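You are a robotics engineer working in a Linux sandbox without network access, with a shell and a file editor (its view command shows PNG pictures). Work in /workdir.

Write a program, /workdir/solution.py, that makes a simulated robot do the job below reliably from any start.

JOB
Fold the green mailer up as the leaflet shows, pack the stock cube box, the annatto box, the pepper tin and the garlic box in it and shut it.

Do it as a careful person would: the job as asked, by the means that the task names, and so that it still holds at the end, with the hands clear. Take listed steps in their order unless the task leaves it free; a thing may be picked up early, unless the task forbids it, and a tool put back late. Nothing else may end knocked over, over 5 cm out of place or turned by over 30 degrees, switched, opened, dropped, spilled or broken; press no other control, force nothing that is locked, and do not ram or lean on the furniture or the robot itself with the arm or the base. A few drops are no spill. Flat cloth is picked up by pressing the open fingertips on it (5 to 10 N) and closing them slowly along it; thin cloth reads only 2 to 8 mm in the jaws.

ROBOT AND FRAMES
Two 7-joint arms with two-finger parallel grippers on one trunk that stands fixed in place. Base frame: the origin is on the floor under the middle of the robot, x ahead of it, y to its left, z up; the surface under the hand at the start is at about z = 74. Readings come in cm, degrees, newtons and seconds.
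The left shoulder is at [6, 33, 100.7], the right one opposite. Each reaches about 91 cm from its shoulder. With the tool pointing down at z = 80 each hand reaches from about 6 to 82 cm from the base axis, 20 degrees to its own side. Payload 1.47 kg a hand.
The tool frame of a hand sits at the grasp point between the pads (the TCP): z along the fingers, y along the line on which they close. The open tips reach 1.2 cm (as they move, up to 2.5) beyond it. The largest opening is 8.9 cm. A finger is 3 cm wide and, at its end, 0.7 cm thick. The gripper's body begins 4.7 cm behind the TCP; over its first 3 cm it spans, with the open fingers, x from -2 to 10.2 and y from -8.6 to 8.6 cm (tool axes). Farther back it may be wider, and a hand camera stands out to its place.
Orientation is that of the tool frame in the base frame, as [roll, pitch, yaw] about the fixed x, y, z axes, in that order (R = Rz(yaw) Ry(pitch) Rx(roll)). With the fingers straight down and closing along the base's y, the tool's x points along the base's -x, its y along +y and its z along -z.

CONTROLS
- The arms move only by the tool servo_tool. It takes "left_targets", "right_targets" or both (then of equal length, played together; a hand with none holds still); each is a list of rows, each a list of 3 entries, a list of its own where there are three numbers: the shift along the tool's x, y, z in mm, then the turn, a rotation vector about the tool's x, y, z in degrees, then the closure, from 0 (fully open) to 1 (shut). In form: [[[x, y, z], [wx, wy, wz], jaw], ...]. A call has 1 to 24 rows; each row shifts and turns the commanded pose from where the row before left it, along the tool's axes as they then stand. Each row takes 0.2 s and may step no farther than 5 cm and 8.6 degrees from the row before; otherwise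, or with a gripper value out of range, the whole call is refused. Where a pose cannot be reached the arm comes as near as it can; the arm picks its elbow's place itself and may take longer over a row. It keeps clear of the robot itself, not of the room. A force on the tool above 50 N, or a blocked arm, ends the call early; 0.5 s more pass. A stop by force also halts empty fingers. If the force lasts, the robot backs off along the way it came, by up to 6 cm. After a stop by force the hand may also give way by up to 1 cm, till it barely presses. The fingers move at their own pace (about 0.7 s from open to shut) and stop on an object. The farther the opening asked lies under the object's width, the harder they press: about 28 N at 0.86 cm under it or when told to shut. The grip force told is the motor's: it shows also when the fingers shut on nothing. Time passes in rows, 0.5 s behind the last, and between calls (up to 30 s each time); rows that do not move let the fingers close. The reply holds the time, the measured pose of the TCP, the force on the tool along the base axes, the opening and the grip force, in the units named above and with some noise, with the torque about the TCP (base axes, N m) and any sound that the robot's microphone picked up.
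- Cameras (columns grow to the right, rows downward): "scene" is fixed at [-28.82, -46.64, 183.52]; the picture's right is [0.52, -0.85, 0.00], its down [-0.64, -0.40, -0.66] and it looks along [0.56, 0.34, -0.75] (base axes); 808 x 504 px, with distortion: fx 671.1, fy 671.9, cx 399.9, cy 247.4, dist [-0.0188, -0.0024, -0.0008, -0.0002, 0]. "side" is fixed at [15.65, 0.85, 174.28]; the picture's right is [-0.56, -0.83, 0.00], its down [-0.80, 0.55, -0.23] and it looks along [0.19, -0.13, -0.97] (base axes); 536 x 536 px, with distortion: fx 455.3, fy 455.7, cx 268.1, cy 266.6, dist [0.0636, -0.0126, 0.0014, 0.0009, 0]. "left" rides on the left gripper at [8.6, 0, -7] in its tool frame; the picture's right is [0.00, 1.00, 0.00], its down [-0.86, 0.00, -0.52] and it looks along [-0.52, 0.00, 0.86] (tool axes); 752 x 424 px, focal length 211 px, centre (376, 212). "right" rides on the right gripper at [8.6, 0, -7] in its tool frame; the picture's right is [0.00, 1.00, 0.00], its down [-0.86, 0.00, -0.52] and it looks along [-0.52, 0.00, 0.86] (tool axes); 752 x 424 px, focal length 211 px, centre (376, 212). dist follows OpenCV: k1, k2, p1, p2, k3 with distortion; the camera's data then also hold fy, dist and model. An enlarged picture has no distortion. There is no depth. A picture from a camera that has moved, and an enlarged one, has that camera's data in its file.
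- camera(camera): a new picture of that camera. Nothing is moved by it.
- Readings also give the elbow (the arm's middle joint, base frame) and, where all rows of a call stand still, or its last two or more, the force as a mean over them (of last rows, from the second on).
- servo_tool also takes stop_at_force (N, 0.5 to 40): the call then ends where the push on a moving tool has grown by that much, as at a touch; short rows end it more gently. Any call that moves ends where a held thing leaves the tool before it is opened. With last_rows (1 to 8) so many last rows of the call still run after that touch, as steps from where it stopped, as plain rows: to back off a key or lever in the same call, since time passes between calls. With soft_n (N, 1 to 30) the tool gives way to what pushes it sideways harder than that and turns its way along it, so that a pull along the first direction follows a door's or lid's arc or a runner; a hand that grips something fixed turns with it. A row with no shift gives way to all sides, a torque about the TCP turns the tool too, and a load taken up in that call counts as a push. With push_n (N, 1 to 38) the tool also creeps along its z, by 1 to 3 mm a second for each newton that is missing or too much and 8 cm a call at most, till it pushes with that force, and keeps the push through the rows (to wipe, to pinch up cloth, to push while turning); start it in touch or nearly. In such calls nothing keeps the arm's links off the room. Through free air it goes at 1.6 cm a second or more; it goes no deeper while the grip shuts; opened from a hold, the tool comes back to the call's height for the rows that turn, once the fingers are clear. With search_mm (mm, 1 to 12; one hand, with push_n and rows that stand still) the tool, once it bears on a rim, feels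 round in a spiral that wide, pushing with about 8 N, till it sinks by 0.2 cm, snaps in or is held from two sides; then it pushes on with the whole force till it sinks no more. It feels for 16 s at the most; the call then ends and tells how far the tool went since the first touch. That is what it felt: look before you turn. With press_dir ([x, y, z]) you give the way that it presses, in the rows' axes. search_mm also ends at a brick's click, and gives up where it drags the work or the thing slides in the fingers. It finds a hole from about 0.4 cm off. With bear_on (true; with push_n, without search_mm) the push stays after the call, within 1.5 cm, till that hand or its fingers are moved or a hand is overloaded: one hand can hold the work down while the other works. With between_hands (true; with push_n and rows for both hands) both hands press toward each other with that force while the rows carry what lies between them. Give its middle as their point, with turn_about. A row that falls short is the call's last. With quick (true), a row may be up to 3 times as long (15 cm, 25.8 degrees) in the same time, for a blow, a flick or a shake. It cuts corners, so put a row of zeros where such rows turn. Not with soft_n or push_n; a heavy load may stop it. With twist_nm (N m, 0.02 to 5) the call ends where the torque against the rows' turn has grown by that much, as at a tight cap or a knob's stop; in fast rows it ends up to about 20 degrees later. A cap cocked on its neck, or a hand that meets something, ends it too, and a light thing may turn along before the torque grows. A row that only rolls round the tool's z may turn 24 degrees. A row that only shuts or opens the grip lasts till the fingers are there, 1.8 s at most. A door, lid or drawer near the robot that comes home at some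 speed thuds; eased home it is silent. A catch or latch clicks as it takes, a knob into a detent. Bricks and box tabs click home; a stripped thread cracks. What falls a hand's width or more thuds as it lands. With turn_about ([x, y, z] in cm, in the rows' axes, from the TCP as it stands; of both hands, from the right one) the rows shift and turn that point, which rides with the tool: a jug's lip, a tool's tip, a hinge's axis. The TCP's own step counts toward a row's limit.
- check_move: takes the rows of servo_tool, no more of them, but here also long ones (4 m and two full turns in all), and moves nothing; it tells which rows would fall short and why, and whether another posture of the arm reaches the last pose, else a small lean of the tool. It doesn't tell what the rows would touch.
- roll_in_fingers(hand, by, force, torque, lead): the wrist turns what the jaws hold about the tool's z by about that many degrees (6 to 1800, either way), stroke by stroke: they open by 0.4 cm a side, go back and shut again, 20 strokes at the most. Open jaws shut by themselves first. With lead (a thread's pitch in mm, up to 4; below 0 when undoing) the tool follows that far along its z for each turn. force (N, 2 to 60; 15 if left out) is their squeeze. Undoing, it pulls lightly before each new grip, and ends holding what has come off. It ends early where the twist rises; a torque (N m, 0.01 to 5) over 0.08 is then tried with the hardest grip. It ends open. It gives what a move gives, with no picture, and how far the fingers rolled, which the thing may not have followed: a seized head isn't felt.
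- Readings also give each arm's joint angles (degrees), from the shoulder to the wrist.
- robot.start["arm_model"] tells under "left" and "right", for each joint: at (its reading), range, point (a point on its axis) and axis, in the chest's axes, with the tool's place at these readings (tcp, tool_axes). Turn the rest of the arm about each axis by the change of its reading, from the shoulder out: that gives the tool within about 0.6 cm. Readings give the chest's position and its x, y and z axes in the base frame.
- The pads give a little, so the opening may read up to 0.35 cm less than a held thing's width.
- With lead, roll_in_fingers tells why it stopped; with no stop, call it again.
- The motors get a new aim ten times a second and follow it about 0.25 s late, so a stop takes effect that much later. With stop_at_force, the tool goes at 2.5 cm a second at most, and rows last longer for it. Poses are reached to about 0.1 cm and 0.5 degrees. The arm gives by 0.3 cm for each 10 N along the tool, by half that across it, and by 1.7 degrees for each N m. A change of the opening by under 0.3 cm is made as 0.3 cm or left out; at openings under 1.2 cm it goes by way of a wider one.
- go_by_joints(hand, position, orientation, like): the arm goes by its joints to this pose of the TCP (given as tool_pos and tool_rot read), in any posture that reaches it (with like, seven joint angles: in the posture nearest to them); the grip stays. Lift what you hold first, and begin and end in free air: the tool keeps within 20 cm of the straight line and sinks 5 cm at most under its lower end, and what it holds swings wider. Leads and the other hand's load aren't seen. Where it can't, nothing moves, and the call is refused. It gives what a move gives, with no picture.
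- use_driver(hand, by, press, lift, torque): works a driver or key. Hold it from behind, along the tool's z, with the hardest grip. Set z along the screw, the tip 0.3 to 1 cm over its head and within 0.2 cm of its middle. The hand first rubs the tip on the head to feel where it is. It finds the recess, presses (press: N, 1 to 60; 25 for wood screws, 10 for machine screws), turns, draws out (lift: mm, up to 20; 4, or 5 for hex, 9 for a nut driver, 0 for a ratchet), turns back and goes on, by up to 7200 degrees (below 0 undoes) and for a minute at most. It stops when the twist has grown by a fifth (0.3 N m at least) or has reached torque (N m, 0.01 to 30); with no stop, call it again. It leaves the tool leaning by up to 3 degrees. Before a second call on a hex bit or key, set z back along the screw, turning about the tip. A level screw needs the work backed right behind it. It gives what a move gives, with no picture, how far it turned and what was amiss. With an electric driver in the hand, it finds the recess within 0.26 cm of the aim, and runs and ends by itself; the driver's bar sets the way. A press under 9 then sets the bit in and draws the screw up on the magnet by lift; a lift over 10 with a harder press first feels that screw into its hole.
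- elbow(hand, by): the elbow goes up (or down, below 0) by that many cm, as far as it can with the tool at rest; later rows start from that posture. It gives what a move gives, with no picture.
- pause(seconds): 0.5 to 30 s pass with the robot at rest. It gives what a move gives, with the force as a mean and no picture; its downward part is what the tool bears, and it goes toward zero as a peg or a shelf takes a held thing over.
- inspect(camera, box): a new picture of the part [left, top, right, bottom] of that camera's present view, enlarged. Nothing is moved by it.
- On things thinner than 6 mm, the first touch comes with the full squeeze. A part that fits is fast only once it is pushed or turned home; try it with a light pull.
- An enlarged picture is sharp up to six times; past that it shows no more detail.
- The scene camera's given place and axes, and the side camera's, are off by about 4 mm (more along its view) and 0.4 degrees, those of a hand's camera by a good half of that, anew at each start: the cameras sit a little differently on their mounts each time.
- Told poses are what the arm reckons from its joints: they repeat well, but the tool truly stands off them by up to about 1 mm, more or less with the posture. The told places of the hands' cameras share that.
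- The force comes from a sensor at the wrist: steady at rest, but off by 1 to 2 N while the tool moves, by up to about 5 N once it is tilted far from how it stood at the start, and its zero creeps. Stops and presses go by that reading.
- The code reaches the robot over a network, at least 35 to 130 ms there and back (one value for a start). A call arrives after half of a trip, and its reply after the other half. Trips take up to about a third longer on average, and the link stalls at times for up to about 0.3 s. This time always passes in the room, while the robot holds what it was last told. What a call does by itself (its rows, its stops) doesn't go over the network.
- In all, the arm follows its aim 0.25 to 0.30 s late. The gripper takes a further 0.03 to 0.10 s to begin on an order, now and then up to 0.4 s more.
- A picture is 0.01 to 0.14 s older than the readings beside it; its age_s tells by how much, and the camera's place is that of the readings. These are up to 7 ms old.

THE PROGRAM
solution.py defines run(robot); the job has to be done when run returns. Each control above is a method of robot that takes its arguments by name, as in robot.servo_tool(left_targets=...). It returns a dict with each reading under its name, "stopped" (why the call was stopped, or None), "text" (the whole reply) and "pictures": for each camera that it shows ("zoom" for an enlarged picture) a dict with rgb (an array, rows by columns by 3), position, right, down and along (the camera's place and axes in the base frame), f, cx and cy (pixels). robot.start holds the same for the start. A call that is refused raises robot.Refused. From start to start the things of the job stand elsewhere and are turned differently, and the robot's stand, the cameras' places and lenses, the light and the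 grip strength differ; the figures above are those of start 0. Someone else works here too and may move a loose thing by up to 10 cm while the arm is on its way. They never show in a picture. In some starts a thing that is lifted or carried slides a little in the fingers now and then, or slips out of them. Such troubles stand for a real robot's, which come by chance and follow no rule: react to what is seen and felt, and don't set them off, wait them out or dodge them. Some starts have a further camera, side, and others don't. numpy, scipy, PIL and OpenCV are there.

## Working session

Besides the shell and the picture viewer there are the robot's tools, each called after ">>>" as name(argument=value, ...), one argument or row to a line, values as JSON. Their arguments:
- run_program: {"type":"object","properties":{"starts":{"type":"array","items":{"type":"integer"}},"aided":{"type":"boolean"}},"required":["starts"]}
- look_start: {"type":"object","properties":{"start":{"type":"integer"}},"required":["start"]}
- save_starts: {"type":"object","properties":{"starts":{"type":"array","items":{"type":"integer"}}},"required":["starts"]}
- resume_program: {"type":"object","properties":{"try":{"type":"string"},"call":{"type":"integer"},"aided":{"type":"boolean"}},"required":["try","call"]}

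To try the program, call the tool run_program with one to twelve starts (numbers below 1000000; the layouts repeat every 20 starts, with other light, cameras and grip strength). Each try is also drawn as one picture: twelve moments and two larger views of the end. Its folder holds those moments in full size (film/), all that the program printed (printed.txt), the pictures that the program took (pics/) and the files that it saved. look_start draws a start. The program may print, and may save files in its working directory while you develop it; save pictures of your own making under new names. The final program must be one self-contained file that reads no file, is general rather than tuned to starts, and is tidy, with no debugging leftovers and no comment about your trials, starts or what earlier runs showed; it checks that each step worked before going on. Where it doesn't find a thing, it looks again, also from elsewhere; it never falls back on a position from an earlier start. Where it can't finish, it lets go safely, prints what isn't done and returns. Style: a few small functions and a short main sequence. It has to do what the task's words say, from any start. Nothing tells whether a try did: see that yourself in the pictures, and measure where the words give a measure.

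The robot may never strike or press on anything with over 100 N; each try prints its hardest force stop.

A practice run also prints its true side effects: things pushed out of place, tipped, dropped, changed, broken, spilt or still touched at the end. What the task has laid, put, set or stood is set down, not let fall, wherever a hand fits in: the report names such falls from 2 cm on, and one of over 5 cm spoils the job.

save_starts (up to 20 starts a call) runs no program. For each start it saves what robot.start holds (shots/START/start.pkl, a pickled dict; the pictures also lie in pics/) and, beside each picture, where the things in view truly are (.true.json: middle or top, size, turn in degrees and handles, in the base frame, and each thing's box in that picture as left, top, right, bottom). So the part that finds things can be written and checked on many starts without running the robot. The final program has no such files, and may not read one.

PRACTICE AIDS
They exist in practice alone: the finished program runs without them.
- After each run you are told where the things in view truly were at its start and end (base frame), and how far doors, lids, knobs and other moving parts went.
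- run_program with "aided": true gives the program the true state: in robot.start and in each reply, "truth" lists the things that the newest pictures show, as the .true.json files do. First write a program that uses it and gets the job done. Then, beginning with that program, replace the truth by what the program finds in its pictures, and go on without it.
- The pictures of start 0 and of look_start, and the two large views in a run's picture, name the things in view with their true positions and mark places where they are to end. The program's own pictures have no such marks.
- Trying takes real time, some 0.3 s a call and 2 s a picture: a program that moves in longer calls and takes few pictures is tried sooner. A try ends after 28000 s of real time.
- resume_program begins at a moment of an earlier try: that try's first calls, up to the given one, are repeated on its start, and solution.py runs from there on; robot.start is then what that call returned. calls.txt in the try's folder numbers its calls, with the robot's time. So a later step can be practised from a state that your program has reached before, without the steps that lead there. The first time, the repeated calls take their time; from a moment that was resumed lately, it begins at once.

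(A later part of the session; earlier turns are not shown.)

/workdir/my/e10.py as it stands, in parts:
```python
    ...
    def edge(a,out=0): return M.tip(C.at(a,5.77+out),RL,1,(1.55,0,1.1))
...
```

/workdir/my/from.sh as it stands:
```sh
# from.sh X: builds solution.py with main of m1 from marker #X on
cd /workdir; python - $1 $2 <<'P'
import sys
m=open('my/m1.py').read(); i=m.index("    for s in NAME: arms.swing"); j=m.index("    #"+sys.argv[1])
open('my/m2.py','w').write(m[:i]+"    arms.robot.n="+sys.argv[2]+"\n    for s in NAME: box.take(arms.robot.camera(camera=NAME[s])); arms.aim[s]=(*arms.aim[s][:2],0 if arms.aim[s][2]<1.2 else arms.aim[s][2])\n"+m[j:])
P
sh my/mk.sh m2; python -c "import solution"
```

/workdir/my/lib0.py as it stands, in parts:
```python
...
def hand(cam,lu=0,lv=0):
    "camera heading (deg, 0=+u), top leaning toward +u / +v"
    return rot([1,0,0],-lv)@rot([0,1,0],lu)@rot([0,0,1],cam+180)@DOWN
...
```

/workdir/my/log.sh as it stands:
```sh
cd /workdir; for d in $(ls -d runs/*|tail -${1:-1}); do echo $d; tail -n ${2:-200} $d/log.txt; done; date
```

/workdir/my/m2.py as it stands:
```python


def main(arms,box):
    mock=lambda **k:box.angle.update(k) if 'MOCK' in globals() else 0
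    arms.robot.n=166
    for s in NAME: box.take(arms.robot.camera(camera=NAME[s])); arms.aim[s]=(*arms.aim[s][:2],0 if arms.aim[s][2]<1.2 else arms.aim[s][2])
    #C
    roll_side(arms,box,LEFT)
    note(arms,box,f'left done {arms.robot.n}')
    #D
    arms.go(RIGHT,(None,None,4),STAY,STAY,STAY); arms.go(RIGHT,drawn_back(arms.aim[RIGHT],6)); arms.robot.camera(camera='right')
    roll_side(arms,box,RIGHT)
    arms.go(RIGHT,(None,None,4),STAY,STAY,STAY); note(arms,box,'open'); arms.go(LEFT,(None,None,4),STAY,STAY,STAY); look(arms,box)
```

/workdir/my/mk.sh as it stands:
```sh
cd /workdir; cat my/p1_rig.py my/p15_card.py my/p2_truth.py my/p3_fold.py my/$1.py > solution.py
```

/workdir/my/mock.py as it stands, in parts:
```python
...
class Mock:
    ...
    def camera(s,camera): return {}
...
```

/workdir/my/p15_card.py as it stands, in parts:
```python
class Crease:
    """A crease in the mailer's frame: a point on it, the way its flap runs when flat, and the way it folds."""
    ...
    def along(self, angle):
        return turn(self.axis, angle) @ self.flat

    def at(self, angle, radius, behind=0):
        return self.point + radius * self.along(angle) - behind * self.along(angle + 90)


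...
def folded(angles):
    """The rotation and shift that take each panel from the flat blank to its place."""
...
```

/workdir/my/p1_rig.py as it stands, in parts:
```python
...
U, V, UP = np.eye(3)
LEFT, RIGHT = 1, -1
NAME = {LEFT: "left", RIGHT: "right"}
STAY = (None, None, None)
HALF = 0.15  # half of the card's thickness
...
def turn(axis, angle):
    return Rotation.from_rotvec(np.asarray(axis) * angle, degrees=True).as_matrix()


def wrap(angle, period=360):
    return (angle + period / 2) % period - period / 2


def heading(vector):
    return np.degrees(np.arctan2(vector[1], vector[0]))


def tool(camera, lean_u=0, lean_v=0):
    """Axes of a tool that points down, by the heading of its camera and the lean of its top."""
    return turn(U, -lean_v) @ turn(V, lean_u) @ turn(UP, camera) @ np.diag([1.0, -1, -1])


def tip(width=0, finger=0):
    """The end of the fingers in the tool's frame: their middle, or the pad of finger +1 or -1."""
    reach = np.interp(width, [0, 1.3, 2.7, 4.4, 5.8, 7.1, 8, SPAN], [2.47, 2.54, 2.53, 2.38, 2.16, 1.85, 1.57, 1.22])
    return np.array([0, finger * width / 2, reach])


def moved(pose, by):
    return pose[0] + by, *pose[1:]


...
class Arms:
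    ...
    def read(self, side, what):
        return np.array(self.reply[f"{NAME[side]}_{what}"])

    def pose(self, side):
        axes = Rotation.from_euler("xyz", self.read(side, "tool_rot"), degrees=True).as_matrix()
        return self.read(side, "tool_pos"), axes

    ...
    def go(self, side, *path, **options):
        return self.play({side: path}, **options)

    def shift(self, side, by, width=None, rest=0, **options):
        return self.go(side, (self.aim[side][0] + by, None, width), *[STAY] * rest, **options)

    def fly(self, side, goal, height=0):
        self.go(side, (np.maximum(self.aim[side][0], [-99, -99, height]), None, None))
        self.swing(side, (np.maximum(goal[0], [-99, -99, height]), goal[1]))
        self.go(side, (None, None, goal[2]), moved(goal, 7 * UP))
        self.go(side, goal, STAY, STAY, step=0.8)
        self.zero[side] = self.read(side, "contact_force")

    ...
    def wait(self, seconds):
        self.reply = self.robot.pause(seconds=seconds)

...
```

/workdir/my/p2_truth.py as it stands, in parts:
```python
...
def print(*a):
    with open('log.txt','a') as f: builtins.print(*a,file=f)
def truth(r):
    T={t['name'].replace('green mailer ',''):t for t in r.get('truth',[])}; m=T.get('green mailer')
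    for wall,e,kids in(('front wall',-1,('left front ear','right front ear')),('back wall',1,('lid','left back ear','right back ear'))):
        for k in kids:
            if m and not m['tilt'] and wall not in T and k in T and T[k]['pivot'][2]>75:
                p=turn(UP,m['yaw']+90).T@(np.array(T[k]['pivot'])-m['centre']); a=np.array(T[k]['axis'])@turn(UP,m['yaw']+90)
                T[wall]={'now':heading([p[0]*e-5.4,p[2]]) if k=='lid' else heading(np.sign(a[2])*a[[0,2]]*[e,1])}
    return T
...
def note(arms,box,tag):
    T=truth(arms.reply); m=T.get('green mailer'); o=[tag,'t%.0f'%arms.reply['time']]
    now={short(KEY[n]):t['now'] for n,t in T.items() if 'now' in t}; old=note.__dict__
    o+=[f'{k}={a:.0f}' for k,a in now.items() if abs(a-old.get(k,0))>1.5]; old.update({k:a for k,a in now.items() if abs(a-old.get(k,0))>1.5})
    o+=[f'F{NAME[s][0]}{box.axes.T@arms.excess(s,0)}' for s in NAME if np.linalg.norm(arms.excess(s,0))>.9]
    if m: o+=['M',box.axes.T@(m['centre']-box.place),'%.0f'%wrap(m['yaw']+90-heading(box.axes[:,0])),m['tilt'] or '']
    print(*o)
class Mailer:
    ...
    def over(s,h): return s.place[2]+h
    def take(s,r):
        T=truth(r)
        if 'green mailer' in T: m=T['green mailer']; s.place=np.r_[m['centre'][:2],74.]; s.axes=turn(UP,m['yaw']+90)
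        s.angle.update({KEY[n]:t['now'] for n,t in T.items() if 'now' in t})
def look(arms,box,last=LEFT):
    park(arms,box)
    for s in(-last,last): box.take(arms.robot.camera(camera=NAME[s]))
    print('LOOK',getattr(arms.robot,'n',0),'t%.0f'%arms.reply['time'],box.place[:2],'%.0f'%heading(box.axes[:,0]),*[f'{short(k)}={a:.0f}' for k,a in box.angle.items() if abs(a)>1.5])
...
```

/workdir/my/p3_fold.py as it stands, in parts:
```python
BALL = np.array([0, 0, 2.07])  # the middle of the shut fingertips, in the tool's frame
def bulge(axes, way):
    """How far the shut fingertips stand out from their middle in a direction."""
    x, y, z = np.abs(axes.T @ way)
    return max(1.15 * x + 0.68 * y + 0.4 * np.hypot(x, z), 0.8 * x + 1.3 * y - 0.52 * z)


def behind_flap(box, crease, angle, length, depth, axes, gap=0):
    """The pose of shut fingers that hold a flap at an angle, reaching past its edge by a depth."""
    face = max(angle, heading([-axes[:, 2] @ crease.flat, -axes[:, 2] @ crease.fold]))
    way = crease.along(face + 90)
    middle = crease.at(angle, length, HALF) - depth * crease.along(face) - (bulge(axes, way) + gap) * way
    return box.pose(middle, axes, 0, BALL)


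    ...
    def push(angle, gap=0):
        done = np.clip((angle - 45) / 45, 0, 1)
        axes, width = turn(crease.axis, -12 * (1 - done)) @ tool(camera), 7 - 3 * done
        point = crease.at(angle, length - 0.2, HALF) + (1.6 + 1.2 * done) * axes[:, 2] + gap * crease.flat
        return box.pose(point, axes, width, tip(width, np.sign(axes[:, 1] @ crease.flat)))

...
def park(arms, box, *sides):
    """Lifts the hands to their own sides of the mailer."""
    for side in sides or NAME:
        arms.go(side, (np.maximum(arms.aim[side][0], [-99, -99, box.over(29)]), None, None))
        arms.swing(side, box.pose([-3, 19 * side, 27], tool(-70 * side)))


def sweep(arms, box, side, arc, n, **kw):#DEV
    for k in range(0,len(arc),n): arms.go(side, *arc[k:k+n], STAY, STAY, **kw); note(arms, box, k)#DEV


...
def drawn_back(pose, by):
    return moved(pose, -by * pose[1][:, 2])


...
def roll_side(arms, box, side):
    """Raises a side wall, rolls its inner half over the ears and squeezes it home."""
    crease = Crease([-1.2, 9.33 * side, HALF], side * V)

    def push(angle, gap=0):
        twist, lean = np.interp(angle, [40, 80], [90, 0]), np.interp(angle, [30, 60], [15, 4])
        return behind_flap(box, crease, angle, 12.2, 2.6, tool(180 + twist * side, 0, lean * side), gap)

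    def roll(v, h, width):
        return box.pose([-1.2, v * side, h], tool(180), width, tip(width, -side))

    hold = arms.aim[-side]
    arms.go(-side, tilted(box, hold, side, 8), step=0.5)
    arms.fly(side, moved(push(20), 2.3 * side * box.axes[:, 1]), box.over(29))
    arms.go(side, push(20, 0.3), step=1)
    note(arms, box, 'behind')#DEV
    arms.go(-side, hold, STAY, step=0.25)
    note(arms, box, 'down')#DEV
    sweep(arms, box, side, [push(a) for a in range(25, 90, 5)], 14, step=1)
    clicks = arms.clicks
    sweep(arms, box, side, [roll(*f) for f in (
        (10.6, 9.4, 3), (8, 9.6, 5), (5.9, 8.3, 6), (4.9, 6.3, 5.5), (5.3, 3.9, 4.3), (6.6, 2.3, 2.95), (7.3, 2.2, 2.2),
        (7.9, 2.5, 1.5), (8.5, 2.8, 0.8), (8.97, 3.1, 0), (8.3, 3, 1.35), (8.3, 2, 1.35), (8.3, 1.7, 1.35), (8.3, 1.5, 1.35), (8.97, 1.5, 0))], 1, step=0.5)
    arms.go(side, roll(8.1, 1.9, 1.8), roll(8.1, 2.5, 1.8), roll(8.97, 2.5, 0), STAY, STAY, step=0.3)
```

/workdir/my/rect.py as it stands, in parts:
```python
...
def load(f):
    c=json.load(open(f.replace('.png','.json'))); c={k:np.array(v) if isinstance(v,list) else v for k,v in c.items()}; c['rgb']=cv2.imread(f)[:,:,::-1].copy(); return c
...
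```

>>> resume_program(
  try="046_start0",
  call=166,
  aided=true,
)

```text
start 0: the program ran to its end; ended at 470 s after 64 calls; force stops 0; side effects: none; picture: runs/049_start0/film.png
truly, at the start (base frame, cm): green mailer middle [34.1, 6.5, 74.1], turned -96.0 degrees; stock cube box middle [48.9, -22.3, 75.8], turned 162.0 degrees; green mailer inside top [34.5, 6.5, 74.3], turned -96.0 degrees; annatto box middle [47.1, -29.1, 75.8], turned 155.0 degrees; pepper tin middle [43.8, -35.3, 75.8], turned 161.0 degrees; garlic box middle [42.0, -42.1, 75.8], turned 157.0 degrees; green mailer right lid wing middle [49.4, -5.4, 74.1], turned to 0.0 degrees (shut 90.0, open 0.0); green mailer right back ear middle [41.0, -5.6, 74.1], turned to 0.0 degrees (shut 90.0, open 0.0); green mailer lid middle [50.4, 4.8, 74.1], turned to -0.0 degrees (shut 90.0, open 0.0); green mailer back wall middle [42.4, 5.7, 74.1], turned to -0.0 degrees (shut 90.0, open 0.0); seasoning board middle [45.2, -32.9, 75.6], turned 159.0 degrees; green mailer tuck flap middle [58.2, 4.0, 74.1], turned to -0.0 degrees (shut 90.0, open 0.0); green mailer right outer wall middle [32.8, -5.6, 74.1], turned to -0.0 degrees (shut 90.0, open 0.0); green mailer right wall top middle [32.5, -8.9, 74.1], turned to 0.0 degrees (shut 90.0, open 0.0); green mailer left lid wing middle [51.6, 15.1, 74.1], turned to 0.0 degrees (shut 90.0, open 0.0); green mailer right inner wall middle [32.2, -12.0, 74.1], turned to 0.0 degrees (shut 90.0, open 0.0)
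truly, at the end (base frame, cm): green mailer middle [34.1, 6.5, 74.1], turned -97.0 degrees; stock cube box middle [48.9, -22.3, 75.8], turned 162.0 degrees; green mailer inside top [34.5, 6.5, 74.3], turned -97.0 degrees; annatto box middle [47.1, -29.1, 75.8], turned 155.0 degrees; pepper tin middle [43.8, -35.3, 75.8], turned 161.0 degrees; garlic box middle [42.0, -42.1, 75.8], turned 157.0 degrees; green mailer right lid wing middle [38.7, -4.5, 85.2], turned to 0.4 degrees (shut 90.0, open 0.0); green mailer left lid wing middle [41.4, 16.0, 85.2], turned to -1.1 degrees (shut 90.0, open 0.0); green mailer tuck flap middle [40.3, 5.7, 92.9], turned to 1.2 degrees (shut 90.0, open 0.0); green mailer left wall top middle [35.3, 15.5, 80.1], turned to 71.6 degrees (shut 90.0, open 0.0); green mailer right wall top middle [33.0, -2.4, 80.0], turned to 75.2 degrees (shut 90.0, open 0.0); green mailer lid middle [40.0, 5.8, 85.2], turned to 0.7 degrees (shut 90.0, open 0.0); green mailer right front ear middle [29.7, -2.0, 77.1], turned to 89.5 degrees (shut 90.0, open 0.0); green mailer left outer wall middle [35.3, 15.8, 77.1], turned to 89.8 degrees (shut 90.0, open 0.0); green mailer left inner wall middle [35.2, 15.1, 77.3], turned to 107.4 degrees (shut 90.0, open 0.0); green mailer right outer wall middle [32.9, -2.7, 77.1], turned to 89.7 degrees (shut 90.0, open 0.0)
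truly, parts that move: green mailer right lid wing turns from 90 (shut) to 0 (open) degrees: 0 at the start, 0 to 0.4 on the way, 0.4 at the end; green mailer right back ear turns from 90 (shut) to 0 (open) degrees: 0 at the start, 0 to 91 on the way, 89.5 at the end; green mailer lid turns from 90 (shut) to 0 (open) degrees: -0 at the start, -0 to 1.2 on the way, 0.7 at the end; green mailer back wall turns from 90 (shut) to 0 (open) degrees: -0 at the start, -0 to 87.6 on the way, 86.8 at the end; green mailer tuck flap turns from 90 (shut) to 0 (open) degrees: -0 at the start, -0 to 1.3 on the way, 1.2 at the end; green mailer right outer wall turns from 90 (shut) to 0 (open) degrees: -0 at the start, -0 to 90.5 on the way, 89.7 at the end; green mailer right wall top turns from 90 (shut) to 0 (open) degrees: 0 at the start, 0 to 91.4 on the way, 75.2 at the end; green mailer left lid wing turns from 90 (shut) to 0 (open) degrees: 0 at the start, -1.2 to 0 on the way, -1.1 at the end
```

```bash
sh /workdir/my/log.sh
```

```text
runs/049_start0
behind t373 Rfe=90 Rbe=90 Ro=8 front=83 M [-0.1 -0.1  1.4] 1 8
down t374 Li=4 Ro=1 Lt=5 back=87 Fr[-0.3 -1.4  0.6] M [-0.1 -0.   0.2] 1 
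0 t381 Lo=80 Lfe=93 Fr[-0.2 -0.8 -0.4] M [-0.3 -0.1  0.2] 2 
0 t382 Lo=87 Fr[-0.3 -0.8 -0.5] M [-0.2 -0.   0.2] 1 
1 t384 Li=13 Lt=17 Lo=90 Lbe=93 Fl[0.3 2.  0.2] Fr[ 0.2 -2.3 -0.5] M [-0.2 -0.1  0.2] 1 1
2 t386 Lt=42 Fl[0.5 0.8 2.1] Fr[-0.2 -1.7 -0.4] M [-0.2 -0.1  0.2] 1 
3 t388 Lt=74 Fl[-0.1  1.   2. ] Fr[-0.4 -1.5  0.3] M [-0.2 -0.1  0.1] 1 
4 t390 Lt=87 Li=33 Fl[-0.1 -0.2  2.8] M [-0.1 -0.   0.1] 1 
5 t392 Li=63 Lo=89 Lfe=89 Fl[ 0.5 -0.9  2. ] M [-0.1 -0.   0.2] 1 
6 t393 Lt=89 Li=75 Lbe=90 Fr[-0.7 -0.4 -0.6] M [-0.1 -0.   0.2] 1 
7 t394 Lt=84 Li=82 Fl[ 0.8 -2.  -0.4] Fr[-0.5  1.6 -0.1] M [-0.1  0.1  0.3] 1 1
8 t396 Lt=69 Li=109 Fl[ 0.6  0.3 -1.6] Fr[-0.5 -1.   0.7] M [-0.1 -0.   0.3] 1 1
9 t397 Fl[ 1.7 -0.4 -3.1] Fr[-1.5 -0.1  2.5] M [-0.1  0.1  0.5] 1 1
10 t398 M [-0.1 -0.   0.2] 1 
11 t400 M [-0.1 -0.   0.2] 1 
12 t401 M [-0.1 -0.   0.2] 1 
13 t402 M [-0.1 -0.   0.2] 1 
14 t404 Fl[ 0.7 -0.3  1.6] M [-0.1 -0.   0.2] 1 
left done 193 t406 Lt=71 Fl[ 1.2 -0.5  2.1] M [-0.1 -0.   0.2] 0 
behind t420 Fl[-0.1 -0.4  3.7] M [-0.2  0.1  1.4] 0 8
down t422 Ri=5 Rt=5 Ro=10 Fl[0.1 1.7 4.4] Fr[-0.4 -1.1  0. ] M [-0.1  0.1  0.2] 0 
0 t428 Ro=80 Fl[-0.4  1.2  2.9] Fr[ 0.  -1.   0.2] M [-0.2 -0.   0.2] 0 
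0 t430 Ro=87 Fl[-0.2  0.8  3.5] M [-0.2 -0.   0.2] 0 
1 t432 Ri=13 Rt=20 Ro=90 Fl[-0.2  1.3  3.5] Fr[-0.6 -2.   0.1] M [-0.1 -0.   0.2] 0 
2 t434 Rt=43 Fl[-0.3  1.5  3.6] Fr[-0.2 -1.2  1.9] M [-0.2 -0.   0.1] 0 
3 t436 Rt=76 Ri=11 Fl[0.3 1.  1.5] Fr[-0.3 -0.7  1.7] M [-0.2 -0.   0.1] 0 
4 t438 Rt=90 Ri=30 Rfe=92 Fl[-0.6  0.   2.8] Fr[0.1 0.2 2.5] M [-0.1 -0.   0.2] 0 
  STOP 211 in row 5 (right hand): the held thing left the tool; the commanded 
5 t440 Ri=58 Fl[0.6 1.9 4.3] Fr[-0.6 -0.9  3. ] M [-0.2 -0.   0.1] 0 
6 t442 Ri=68 Rfe=91 Fl[0.3 2.  4.9] Fr[-0.7 -0.4  2.3] M [-0.2 -0.   0.1] 0 
7 t443 Rt=88 Ri=76 Ro=89 Rfe=89 Fl[0.6 1.9 4.8] Fr[-0.5 -1.1  0.1] M [-0.2 -0.   0.2] 0 1
8 t445 Rt=74 Ri=98 Fl[1.1 0.7 4.6] Fr[-0.5 -1.3 -0.6] M [-0.2 -0.1  0.3] 0 1
9 t446 Rt=69 Ri=111 Lo=90 Fl[0.4 1.3 5.1] Fr[-0.6 -2.5 -3.1] M [-0.2 -0.1  0.4] 0 1
10 t447 Fl[0.5 0.1 5.2] Fr[-0.4 -0.9 -0.4] M [-0.2 -0.1  0.2] 0 
11 t449 Rt=74 Ri=98 Fl[ 0.4 -0.1  5.5] Fr[-0.8 -1.6  4.7] M [-0.2 -0.   0.1] 0 
12 t450 Fl[1.  0.  4.7] Fr[-0.3 -1.4  5.9] M [-0.2 -0.   0.1] 0 
13 t452 Fl[ 1.  -0.2  4.9] Fr[-0.4 -1.7  6.2] M [-0.2 -0.   0.1] 0 
14 t453 Ri=108 Fl[0.9 1.5 3.2] Fr[-0.6 -5.   9. ] M [-0.2 -0.   0.1] 0 
open t458 Ri=104 Fl[0.5 0.4 4.4] M [-0.4 -0.   0.2] 0 
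LOOK 230 t469 [34.1  6.5] -7 front=84 back=87 Lfe=90 Lbe=92 Lo=90 Lt=72 Li=107 Rfe=90 Rbe=90 Ro=90 Rt=75
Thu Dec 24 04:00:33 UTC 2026
```

```bash
cd /workdir
cat > my/m3.py <<'E'


def main(arms,box):
    arms.robot.n=230
    for s in NAME: box.take(arms.robot.camera(camera=NAME[s]))
    for s in NAME:
        arms.fly(s,box.pose([0,8.6*s,7],tool(180,-8)),box.over(29))
        for h in(6.3,6.15,6,5.85,5.7,5.5,5.3):
            arms.go(s,box.pose([0,8.6*s,h],tool(180,-8)),STAY,STAY,step=.3); note(arms,box,h)
        arms.shift(s,3*UP,step=1); note(arms,box,'up'); park(arms,box,s)
    look(arms,box)
E
sh my/mk.sh m3
```

```text
(no output)
```

>>> resume_program(
  try="049_start0",
  call=230,
  aided=true,
)

```text
start 0: the program ran to its end; ended at 519 s after 36 calls; force stops 0; side effects: none; picture: runs/050_start0/film.png
truly, at the start (base frame, cm): green mailer middle [34.1, 6.5, 74.1], turned -96.0 degrees; stock cube box middle [48.9, -22.3, 75.8], turned 162.0 degrees; green mailer inside top [34.5, 6.5, 74.3], turned -96.0 degrees; annatto box middle [47.1, -29.1, 75.8], turned 155.0 degrees; pepper tin middle [43.8, -35.3, 75.8], turned 161.0 degrees; garlic box middle [42.0, -42.1, 75.8], turned 157.0 degrees; green mailer right lid wing middle [49.4, -5.4, 74.1], turned to 0.0 degrees (shut 90.0, open 0.0); green mailer right back ear middle [41.0, -5.6, 74.1], turned to 0.0 degrees (shut 90.0, open 0.0); green mailer lid middle [50.4, 4.8, 74.1], turned to -0.0 degrees (shut 90.0, open 0.0); green mailer back wall middle [42.4, 5.7, 74.1], turned to -0.0 degrees (shut 90.0, open 0.0); seasoning board middle [45.2, -32.9, 75.6], turned 159.0 degrees; green mailer tuck flap middle [58.2, 4.0, 74.1], turned to -0.0 degrees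 (shut 90.0, open 0.0); green mailer right outer wall middle [32.8, -5.6, 74.1], turned to -0.0 degrees (shut 90.0, open 0.0); green mailer right wall top middle [32.5, -8.9, 74.1], turned to 0.0 degrees (shut 90.0, open 0.0); green mailer left lid wing middle [51.6, 15.1, 74.1], turned to 0.0 degrees (shut 90.0, open 0.0); green mailer right inner wall middle [32.2, -12.0, 74.1], turned to 0.0 degrees (shut 90.0, open 0.0)
truly, at the end (base frame, cm): green mailer middle [34.0, 6.7, 74.1], turned -97.0 degrees; stock cube box middle [48.9, -22.3, 75.8], turned 162.0 degrees; green mailer inside top [34.4, 6.6, 74.3], turned -97.0 degrees; annatto box middle [47.1, -29.1, 75.8], turned 155.0 degrees; pepper tin middle [43.8, -35.3, 75.8], turned 161.0 degrees; garlic box middle [42.0, -42.1, 75.8], turned 157.0 degrees; green mailer right lid wing middle [38.1, -4.3, 85.3], turned to 0.4 degrees (shut 90.0, open 0.0); green mailer left lid wing middle [40.8, 16.2, 85.3], turned to -1.1 degrees (shut 90.0, open 0.0); green mailer tuck flap middle [39.4, 6.0, 93.0], turned to 1.2 degrees (shut 90.0, open 0.0); green mailer left wall top middle [35.2, 15.6, 80.0], turned to 89.6 degrees (shut 90.0, open 0.0); green mailer right wall top middle [32.9, -2.3, 80.0], turned to 86.9 degrees (shut 90.0, open 0.0); green mailer lid middle [39.4, 6.0, 85.2], turned to 0.7 degrees (shut 90.0, open 0.0); green mailer left outer wall middle [35.2, 16.0, 77.1], turned to 89.5 degrees (shut 90.0, open 0.0); green mailer right outer wall middle [32.8, -2.6, 77.1], turned to 89.5 degrees (shut 90.0, open 0.0); green mailer left inner wall middle [35.1, 15.2, 77.1], turned to 89.7 degrees (shut 90.0, open 0.0); green mailer right inner wall middle [32.9, -1.9, 77.1], turned to 92.4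 degrees (shut 90.0, open 0.0)
truly, parts that move: green mailer right lid wing turns from 90 (shut) to 0 (open) degrees: 0 at the start, 0 to 0.4 on the way, 0.4 at the end; green mailer right back ear turns from 90 (shut) to 0 (open) degrees: 0 at the start, 0 to 91 on the way, 89.5 at the end; green mailer lid turns from 90 (shut) to 0 (open) degrees: -0 at the start, -0 to 1.2 on the way, 0.7 at the end; green mailer back wall turns from 90 (shut) to 0 (open) degrees: -0 at the start, -0 to 89.3 on the way, 89.3 at the end; green mailer tuck flap turns from 90 (shut) to 0 (open) degrees: -0 at the start, -0 to 1.3 on the way, 1.2 at the end; green mailer right outer wall turns from 90 (shut) to 0 (open) degrees: -0 at the start, -0 to 90.5 on the way, 89.5 at the end; green mailer right wall top turns from 90 (shut) to 0 (open) degrees: 0 at the start, 0 to 91.4 on the way, 86.9 at the end; green mailer left lid wing turns from 90 (shut) to 0 (open) degrees: 0 at the start, -1.2 to 0 on the way, -1.1 at the end
```

```bash
sh /workdir/my/log.sh
```

```text
runs/050_start0
6.3 t479 Lt=76 Li=104 Lo=90 Lbe=90 front=84 back=87 Rt=75 Fl[-0.2 -0.6  2.7] M [-0.   0.1  0.2] 0 
  HEARD 238 'heard: click, click'
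6.15 t481 Lt=81 Li=99 front=86 Fl[-1.1 -0.6  5.5] M [-0.   0.1  0.2] 0 
6 t482 Fl[-1.  -0.7  6.9] M [-0.   0.1  0.2] 0 
5.85 t483 Fl[-2.1 -0.6 10.3] M [-0.   0.1  0.2] 0 
5.7 t484 Fl[-3.6 -0.3 13.6] M [-0.   0.1  0.1] 0 
5.5 t486 Lt=82 Fl[-4.6 -1.1 15.4] M [-0.   0.1  0.2] 0 
5.3 t487 Lt=91 Li=89 Fl[-5.4 -0.8 18.1] M [-0.   0.1  0.2] 0 
up t488 M [-0.   0.2  0.1] 0 
6.3 t502 Ri=102 Ro=90 Rfe=90 Fr[0.4 0.5 1.5] M [-0.1  0.2  0.1] 0 
  HEARD 252 'heard: click, click'
6.15 t504 Rt=81 Ri=98 front=89 back=89 Fr[-0.1 -0.5  3.6] M [-0.1  0.2  0.1] 0 
6 t505 Fr[-0.7 -0.6  6.4] M [-0.1  0.2  0.1] 0 
5.85 t506 Fr[-0.8 -0.5  8.1] M [-0.1  0.2  0.1] 0 
5.7 t507 Fr[-1.6 -2.4 12.7] M [-0.1  0.2  0.1] 0 
5.5 t508 Rt=84 Ri=96 Fr[-2.3 -4.  16.3] M [-0.1  0.2  0.1] 0 
5.3 t510 Rt=88 Ri=93 Fr[-2.7 -4.9 18.5] M [-0.1  0.2  0.1] 0 
up t511 M [-0.1  0.2  0.1] 0 
LOOK 266 t519 [34.   6.7] -7 front=89 back=90 Lfe=90 Lo=90 Lt=90 Li=90 Rfe=90 Ro=90 Rt=87
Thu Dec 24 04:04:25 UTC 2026
```

```bash
cd /workdir
python - <<'E'
import json,glob
for t in json.load(open(sorted(glob.glob('shots/0/pics/*scene.true.json'))[0]))['things']:
    if 'mailer' not in t['name'] or 'inside' in t['name']: print({k:v for k,v in t.items() if k!='box'})
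s=open('my/p3_fold.py').read()
i=s.index("    clicks = arms.clicks")
s=s[:i]+'''    sweep(arms, box, side, [roll(*f) for f in (
        (10.6, 9.4, 3), (8, 9.6, 5), (5.9, 8.3, 6), (4.9, 6.3, 5.5), (5.3, 3.9, 4.3), (6.6, 2.3, 2.95), (7.3, 2.2, 2.2),
        (7.9, 2.5, 1.5), (8.5, 2.8, 0.8), (8.97, 3.1, 0), (8.97, 3.1, 0), (8.97, 2.4, 0))], 6, step=0.5)
    arms.go(side, roll(7.5, 2.4, 3), STAY, STAY, roll(7.5, 8, 3), step=1.5)


def click_home(arms, box, side):
    """Presses on top of a rolled side wall. True if its tabs were heard to click."""
    above, home = (box.pose([0, 8.75 * side, h], tool(180, -6)) for h in (7.5, 5.3))
    clicks = arms.clicks
    arms.go(side, above, STAY, STAY, STAY, home, STAY, STAY, step=0.4)
    note(arms, box, 'pressed')#DEV
    arms.go(side, above, step=1)
    return arms.clicks > clicks


def take_side(arms, box, side, u, lean):
    """Takes a rolled side wall in the hand."""
    arms.fly(side, box.pose([u, 8.97 * side, 2.5], tool(180, lean), 3.4), box.over(29))
    arms.go(side, (None, None, 1.8), (None, None, 0), STAY, STAY)


def poke_wing(box, side, angle, gap=0):
    """The pose that holds a wing at an angle; the lid gives a little under the push."""
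    lid = box.angle["lid"] + np.interp(angle, [0, 30, 90, 150], [0, 11, 2, -12])
    axes, shift = folded({**box.angle, "lid": lid})["lid"]
    crease = Crease(axes @ [17.2, 8.21 * side, HALF] + shift, side * V, axes @ UP)
    axes = tool(90, np.interp(angle, [50, 120], [0, -14]), 18 * side)
    middle = crease.at(angle, np.interp(angle, [10, 70], [4.5, 3.9]), HALF + bulge(axes, crease.along(angle + 90)) + gap)
    return box.pose(middle, axes, 0, BALL)


def fold_wing(arms, box, side):
    first = box.angle["wing", side]
    arc = [poke_wing(box, side, a) for a in np.linspace(first, 162, 16)]
    arms.fly(side, poke_wing(box, side, first, 1), box.over(29))
    sweep(arms, box, side, arc, 2, step=1)
    arms.wait(8)
    arms.go(side, *arc[:8:-1], drawn_back(arc[9], 4))


def pack(arms, box, item, k):
    cam = min(item["yaw"], item["yaw"] + 180, key=lambda c: abs(wrap(c - heading(item["centre"] - arms.shoulder[RIGHT]) - 30)))
    axes = turn(UP, cam - 180) @ tool(180, -14)
    grip = np.array(item["centre"]) + (0.6 - item["size"][2] / 2) * UP - axes @ tip(3.5)
    arms.fly(RIGHT, (grip, axes, 5.6), box.over(29))
    arms.go(RIGHT, (None, None, 2.4), STAY, STAY, STAY)
    print('w',arms.read(RIGHT,'gripper_width'))#DEV
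    spot = box.pose([0.1, 3 - 6 * (k % 2), 1 + 1.7 * (k // 2)], tool(180, -14), 2.4)
    arms.fly(RIGHT, moved(spot, UP), box.over(29))
    arms.go(RIGHT, spot, STAY, STAY, step=0.3)
    note(arms, box, 'set')#DEV
    arms.go(RIGHT, (None, None, 4.4), STAY, STAY, STAY)
    arms.shift(RIGHT, 6 * UP, step=1.5)


def lower_lid(arms, box):
    crease, axes = Crease([5.4, 0, 5.96], UP, -U), tool(90, -25)
    start = behind_flap(box, crease, box.angle["lid"], 15.5, 1.5, axes, 1)
    arms.fly(RIGHT, start, box.over(29))
    sweep(arms, box, RIGHT, [behind_flap(box, crease, a, 15.5, np.interp(a, [0, 25, 85], [1.5, 2.3, 1.8]), axes) for a in np.linspace(0, 88, 12)], 2, step=1)


def tuck_in(arms, box):
    def jaws(u, h, lean, width):
        return box.pose([u, 0, h], tool(90, lean), width, tip(width, -1))

    sweep(arms, box, RIGHT, [jaws(*j) for j in (
        (-8.8, 6.3, -10, 8), (-8.5, 5, -12, 8), (-7.6, 4.2, -18, 8), (-6.7, 4.2, -19, 8), (-6.2, 5, -16, 7.6), (-5.9, 6.2, -10, 7.3), (-5.5, 7.4, -7, 7),
        (-4.3, 7.9, -5, 6.2), (-4.4, 7.2, -3, 6.2), (-5, 7, 0, 6.5), (-6.5, 6.6, 3, 6), (-8, 6.6, 6, 5))], 1, step=0.4)
    arms.wait(8)
    note(arms, box, 'held')#DEV
    arms.shift(RIGHT, 5 * UP, step=0.7)
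'''
open('my/p3_fold.py','w').write(s)
m=open('my/m1.py').read()
i=m.index("    #C")
m=m[:i]+'''    #C
    roll_side(arms,box,LEFT); print(click_home(arms,box,LEFT)); take_side(arms,box,LEFT,-1.2,0)
    arms.go(RIGHT,(None,None,4),STAY,STAY,STAY); arms.go(RIGHT,drawn_back(arms.aim[RIGHT],6)); arms.robot.camera(camera='right')
    roll_side(arms,box,RIGHT); print(click_home(arms,box,RIGHT))
    #D
    mock(front=90,back=90); take_side(arms,box,LEFT,-1.2,0)
    fold_wing(arms,box,RIGHT); take_side(arms,box,RIGHT,-2.6,-20); arms.go(LEFT,(None,None,3.4),STAY,STAY,STAY); park(arms,box,LEFT); box.take(arms.robot.camera(camera='left'))
    fold_wing(arms,box,LEFT); arms.go(RIGHT,(None,None,3.4),STAY,STAY,STAY); look(arms,box)
    #E
    T=truth(arms.robot.start if 'MOCK' in globals() else arms.robot.camera(camera='scene'))
    for k,n in enumerate(('stock cube box','garlic box','annatto box','pepper tin')): pack(arms,box,T[n],k)
    look(arms,box)
    #F
    lower_lid(arms,box); arms.robot.camera(camera='left'); print('N',arms.robot.n)
    #G
    tuck_in(arms,box); look(arms,box)
'''
open('my/m1.py','w').write(m)
E
sh my/from.sh D 266
```

```text
{'name': 'stock cube box', 'centre': [48.9, -22.3, 75.8], 'size': [6.6, 3.4, 1.7], 'yaw': 162.0, 'tilt': 0, 'foot_top_z': [75.0, 76.7]}
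{'name': 'green mailer inside', 'top': [34.5, 6.5, 74.3], 'size': [14.2, 8.1], 'yaw': -96.0}
{'name': 'annatto box', 'centre': [47.1, -29.1, 75.8], 'size': [5.8, 3.6, 1.7], 'yaw': 155.0, 'tilt': 0, 'foot_top_z': [75.0, 76.7]}
{'name': 'pepper tin', 'centre': [43.8, -35.3, 75.8], 'size': [5.4, 3.6, 1.6], 'yaw': 161.0, 'tilt': 0, 'foot_top_z': [75.0, 76.6]}
{'name': 'garlic box', 'centre': [42.0, -42.1, 75.8], 'size': [6.2, 3.4, 1.6], 'yaw': 157.0, 'tilt': 0, 'foot_top_z': [75.0, 76.6]}
{'name': 'seasoning board', 'centre': [45.2, -32.9, 75.6], 'size': [12.0, 30.0, 3.2], 'yaw': 159.0, 'tilt': 0, 'foot_top_z': [74.0, 77.2]}
```

>>> resume_program(
  try="050_start0",
  call=266,
  aided=true,
)

```text
start 0: the program ran to its end; ended at 787 s after 137 calls; force stops 0; side effects: none; picture: runs/051_start0/film.png
truly, at the start (base frame, cm): green mailer middle [34.1, 6.5, 74.1], turned -96.0 degrees; stock cube box middle [48.9, -22.3, 75.8], turned 162.0 degrees; green mailer inside top [34.5, 6.5, 74.3], turned -96.0 degrees; annatto box middle [47.1, -29.1, 75.8], turned 155.0 degrees; pepper tin middle [43.8, -35.3, 75.8], turned 161.0 degrees; garlic box middle [42.0, -42.1, 75.8], turned 157.0 degrees; green mailer right lid wing middle [49.4, -5.4, 74.1], turned to 0.0 degrees (shut 90.0, open 0.0); green mailer right back ear middle [41.0, -5.6, 74.1], turned to 0.0 degrees (shut 90.0, open 0.0); green mailer lid middle [50.4, 4.8, 74.1], turned to -0.0 degrees (shut 90.0, open 0.0); green mailer back wall middle [42.4, 5.7, 74.1], turned to -0.0 degrees (shut 90.0, open 0.0); seasoning board middle [45.2, -32.9, 75.6], turned 159.0 degrees; green mailer tuck flap middle [58.2, 4.0, 74.1], turned to -0.0 degrees (shut 90.0, open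 0.0); green mailer right outer wall middle [32.8, -5.6, 74.1], turned to -0.0 degrees (shut 90.0, open 0.0); green mailer right wall top middle [32.5, -8.9, 74.1], turned to 0.0 degrees (shut 90.0, open 0.0); green mailer left lid wing middle [51.6, 15.1, 74.1], turned to 0.0 degrees (shut 90.0, open 0.0); green mailer right inner wall middle [32.2, -12.0, 74.1], turned to 0.0 degrees (shut 90.0, open 0.0)
truly, at the end (base frame, cm): green mailer middle [33.4, 7.1, 74.1], turned -97.0 degrees; stock cube box middle [34.3, 10.2, 75.1], turned -8.0 degrees; green mailer inside top [33.8, 7.1, 74.3], turned -97.0 degrees; annatto box middle [34.2, 10.1, 76.8], turned -8.0 degrees; pepper tin middle [33.5, 4.1, 76.7], turned -7.0 degrees; garlic box middle [33.3, 4.0, 75.1], turned -7.0 degrees; green mailer left lid wing middle [34.1, 15.1, 81.2], turned to 95.2 degrees (shut 90.0, open 0.0); green mailer tuck flap middle [28.0, 7.8, 87.3], turned to 1.0 degrees (shut 90.0, open 0.0); green mailer right lid wing middle [32.1, -0.8, 81.2], turned to 94.9 degrees (shut 90.0, open 0.0); green mailer left wall top middle [34.6, 16.1, 80.0], turned to 87.8 degrees (shut 90.0, open 0.0); green mailer right wall top middle [32.3, -1.8, 80.0], turned to 86.0 degrees (shut 90.0, open 0.0); green mailer lid middle [34.4, 7.0, 82.9], turned to 54.2 degrees (shut 90.0, open 0.0); green mailer left outer wall middle [34.6, 16.4, 77.1], turned to 89.5 degrees (shut 90.0, open 0.0); green mailer right outer wall middle [32.3, -2.1, 77.1], turned to 89.5 degrees (shut 90.0, open 0.0); green mailer left inner wall middle [34.5, 15.7, 77.1], turned to 91.5 degrees (shut 90.0, open 0.0); green mailer right inner wall middle [32.4, -1.4, 77.1], turned to 93.3 degrees (shut 90.0, open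 0.0)
truly, parts that move: green mailer right lid wing turns from 90 (shut) to 0 (open) degrees: 0 at the start, 0 to 160 on the way, 94.9 at the end; green mailer right back ear turns from 90 (shut) to 0 (open) degrees: 0 at the start, 0 to 0 on the way, 0 at the end; green mailer lid turns from 90 (shut) to 0 (open) degrees: -0 at the start, -7 to 88.4 on the way, 54.2 at the end; green mailer back wall turns from 90 (shut) to 0 (open) degrees: -0 at the start, -0 to 91.3 on the way, 91.3 at the end; green mailer tuck flap turns from 90 (shut) to 0 (open) degrees: -0 at the start, -0 to 4.6 on the way, 1 at the end; green mailer right outer wall turns from 90 (shut) to 0 (open) degrees: -0 at the start, -0 to 90.5 on the way, 89.5 at the end; green mailer right wall top turns from 90 (shut) to 0 (open) degrees: 0 at the start, 0 to 87.7 on the way, 86 at the end; green mailer left lid wing turns from 90 (shut) to 0 (open) degrees: 0 at the start, -1.1 to 160.4 on the way, 95.2 at the end
```

```bash
sh /workdir/my/log.sh
```

```text
runs/051_start0
0 t538 Lt=90 Li=91 Lo=90 Rw=6 front=89 Rt=87 back=90 lid=4 Ro=90 Fl[-0.9 -0.6  0. ] Fr[1.  0.2 0. ] M [-0.1 -0.   0.2] -1 
2 t540 Rw=30 Ri=92 Fl[-2.6 -0.1  0.5] Fr[ 2.8 -0.1  0.2] M [-0.2 -0.   0.2] -2 
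4 t541 Rw=48 Fl[-2.6  0.6  0.5] Fr[ 3.  -0.8  0.6] M [-0.2 -0.   0.2] -2 
6 t543 Rw=72 Fl[-1.4  1.7  0. ] Fr[ 1.3 -1.4  0. ] M [-0.1 -0.   0.2] -1 
8 t544 Rw=96 Fl[-0.7  2.2  0.1] Fr[ 1.  -2.  -0.3] M [0.  0.  0.3] -1 1
10 t546 Rw=122 lid=0 Fl[ 0.4  2.  -0.1] Fr[-0.2 -1.9  0. ] M [0.1 0.  0.3] 0 1
12 t547 Rw=147 lid=-3 Fl[0.7 0.8 0.1] Fr[-0.6 -0.9 -0.1] M [0.1 0.  0.3] 0 1
14 t549 Rw=160 lid=-7 Fl[0.8 6.8 0.6] Fr[-0.6 -8.3  5.2] M [0.4 0.2 0.5] 2 2
0 t587 Rfe=90 Lw=5 Rw=95 Lt=88 Fl[ 0.9 -0.5 -0.3] Fr[-1.1  0.2 -0.2] M [-0.1  0.1  0.2] 1 
2 t589 Lw=22 Fl[2.  0.7 0.1] Fr[-2.2 -1.  -0.3] M [-0.1  0.1  0.2] 1 
4 t590 Lw=35 Fl[2.4 1.6 0.1] Fr[-2.7 -2.  -0.1] M [-0.2  0.1  0.3] 1 1
6 t592 Lw=63 Fl[ 2.4  1.8 -0.4] Fr[-2.5 -2.1  0. ] M [-0.1  0.1  0.4] 1 1
8 t593 Lw=94 Fl[ 0.5  2.  -0.1] Fr[-0.4 -2.5  0.1] M [0.  0.  0.4] 0 1
10 t595 Lw=121 lid=0 Fl[-0.3  2.1 -0.5] Fr[-0.1 -1.9  0.1] M [0.1 0.  0.4] 0 1
12 t596 Lw=147 lid=-3 Fl[-1.   0.8 -0.6] Fr[ 0.4 -1.1  0. ] M [0.1 0.  0.4] 0 1
14 t598 Lw=160 lid=-7 Fl[-0.7  7.8  4.5] Fr[ 0.6 -6.2  1.4] M [ 0.5 -0.3  0.5] -2 2
LOOK 317 t620 [34.   6.8] -7 front=89 back=90 Lo=90 Lt=88 Li=91 Lw=95 Rfe=90 Ro=90 Rt=86 Ri=93 Rw=95
w 3.39
set t642 Lw=95 lid=-1 M [0.  0.  0.1] 0 
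w 3.39
set t668 M [0.  0.  0.1] 0 
w 3.6
set t694 M [0.  0.  0.1] 0 
w 3.6
set t720 M [0.  0.  0.1] 0 
LOOK 372 t729 [34.   6.8] -7 front=90 back=90 Lo=90 Lt=88 Li=91 Lw=95 Rfe=90 Ro=90 Rt=86 Ri=93 Rw=95
0 t738 lid=6 M [0.  0.  0.1] 0 
2 t741 tuck=4 lid=14 Fr[0.8 1.  1.7] M [-0.1 -0.   0.7] 0 6
4 t742 lid=25 Fr[ 1.1 -0.5  1.6] M [-3.1  0.   0.2] 0 1
6 t745 lid=45 Fr[ 0.7 -0.1  1.2] M [-3.2  0.   0.2] -1 
8 t747 lid=64 Fr[0.4 0.2 1.2] M [-3.2  0.   0.1] 0 
10 t748 tuck=2 lid=85 Fr[0.7 0.3 1.2] M [-3.2  0.   0.1] 0 
N 383
0 t752 lid=88 Fr[-0.3  0.5  1.2] M [-3.1  0.   0.1] 0 
1 t753 Fr[-1.5  0.4  3.7] M [-1.9  0.1  0.1] 0 
2 t755 tuck=5 Fr[-2.5 -0.2  4.6] M [-0.8  0.2  0.1] 0 
3 t756 Fr[-2.4 -0.6  4.1] M [-0.   0.3  0.1] 1 
4 t758 tuck=2 Fr[1.  0.1 2. ] M [0.3 0.2 0.1] 1 
5 t760 Fr[ 0.4 -0.1  0.9] M [0.3 0.2 0.1] 1 
6 t762 lid=82 Fr[0.6 0.3 0.8] M [0.4 0.2 0.1] 1 
7 t763 lid=78 M [0.4 0.2 0.1] 1 
8 t765 lid=82 Fr[-0.4  0.1  0.8] M [0.4 0.2 0.1] 1 
9 t766 Fr[ 0.2 -0.1  0.9] M [0.4 0.2 0.1] 1 
10 t769 lid=86 Fr[-0.  -0.6  2. ] M [0.1 0.2 0.1] 0 
11 t771 lid=88 Fr[ 1.4 -0.1  2.4] M [-0.6  0.2  0.1] 0 
held t780 Fr[ 1.1 -0.3  2.6] M [-0.6  0.2  0.1] 0 
LOOK 403 t786 [33.4  7.1] -7 front=90 back=91 lid=54 Lo=90 Lt=88 Li=92 Lw=95 Rfe=90 Ro=90 Rt=86 Ri=93 Rw=95
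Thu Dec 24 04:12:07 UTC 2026
```

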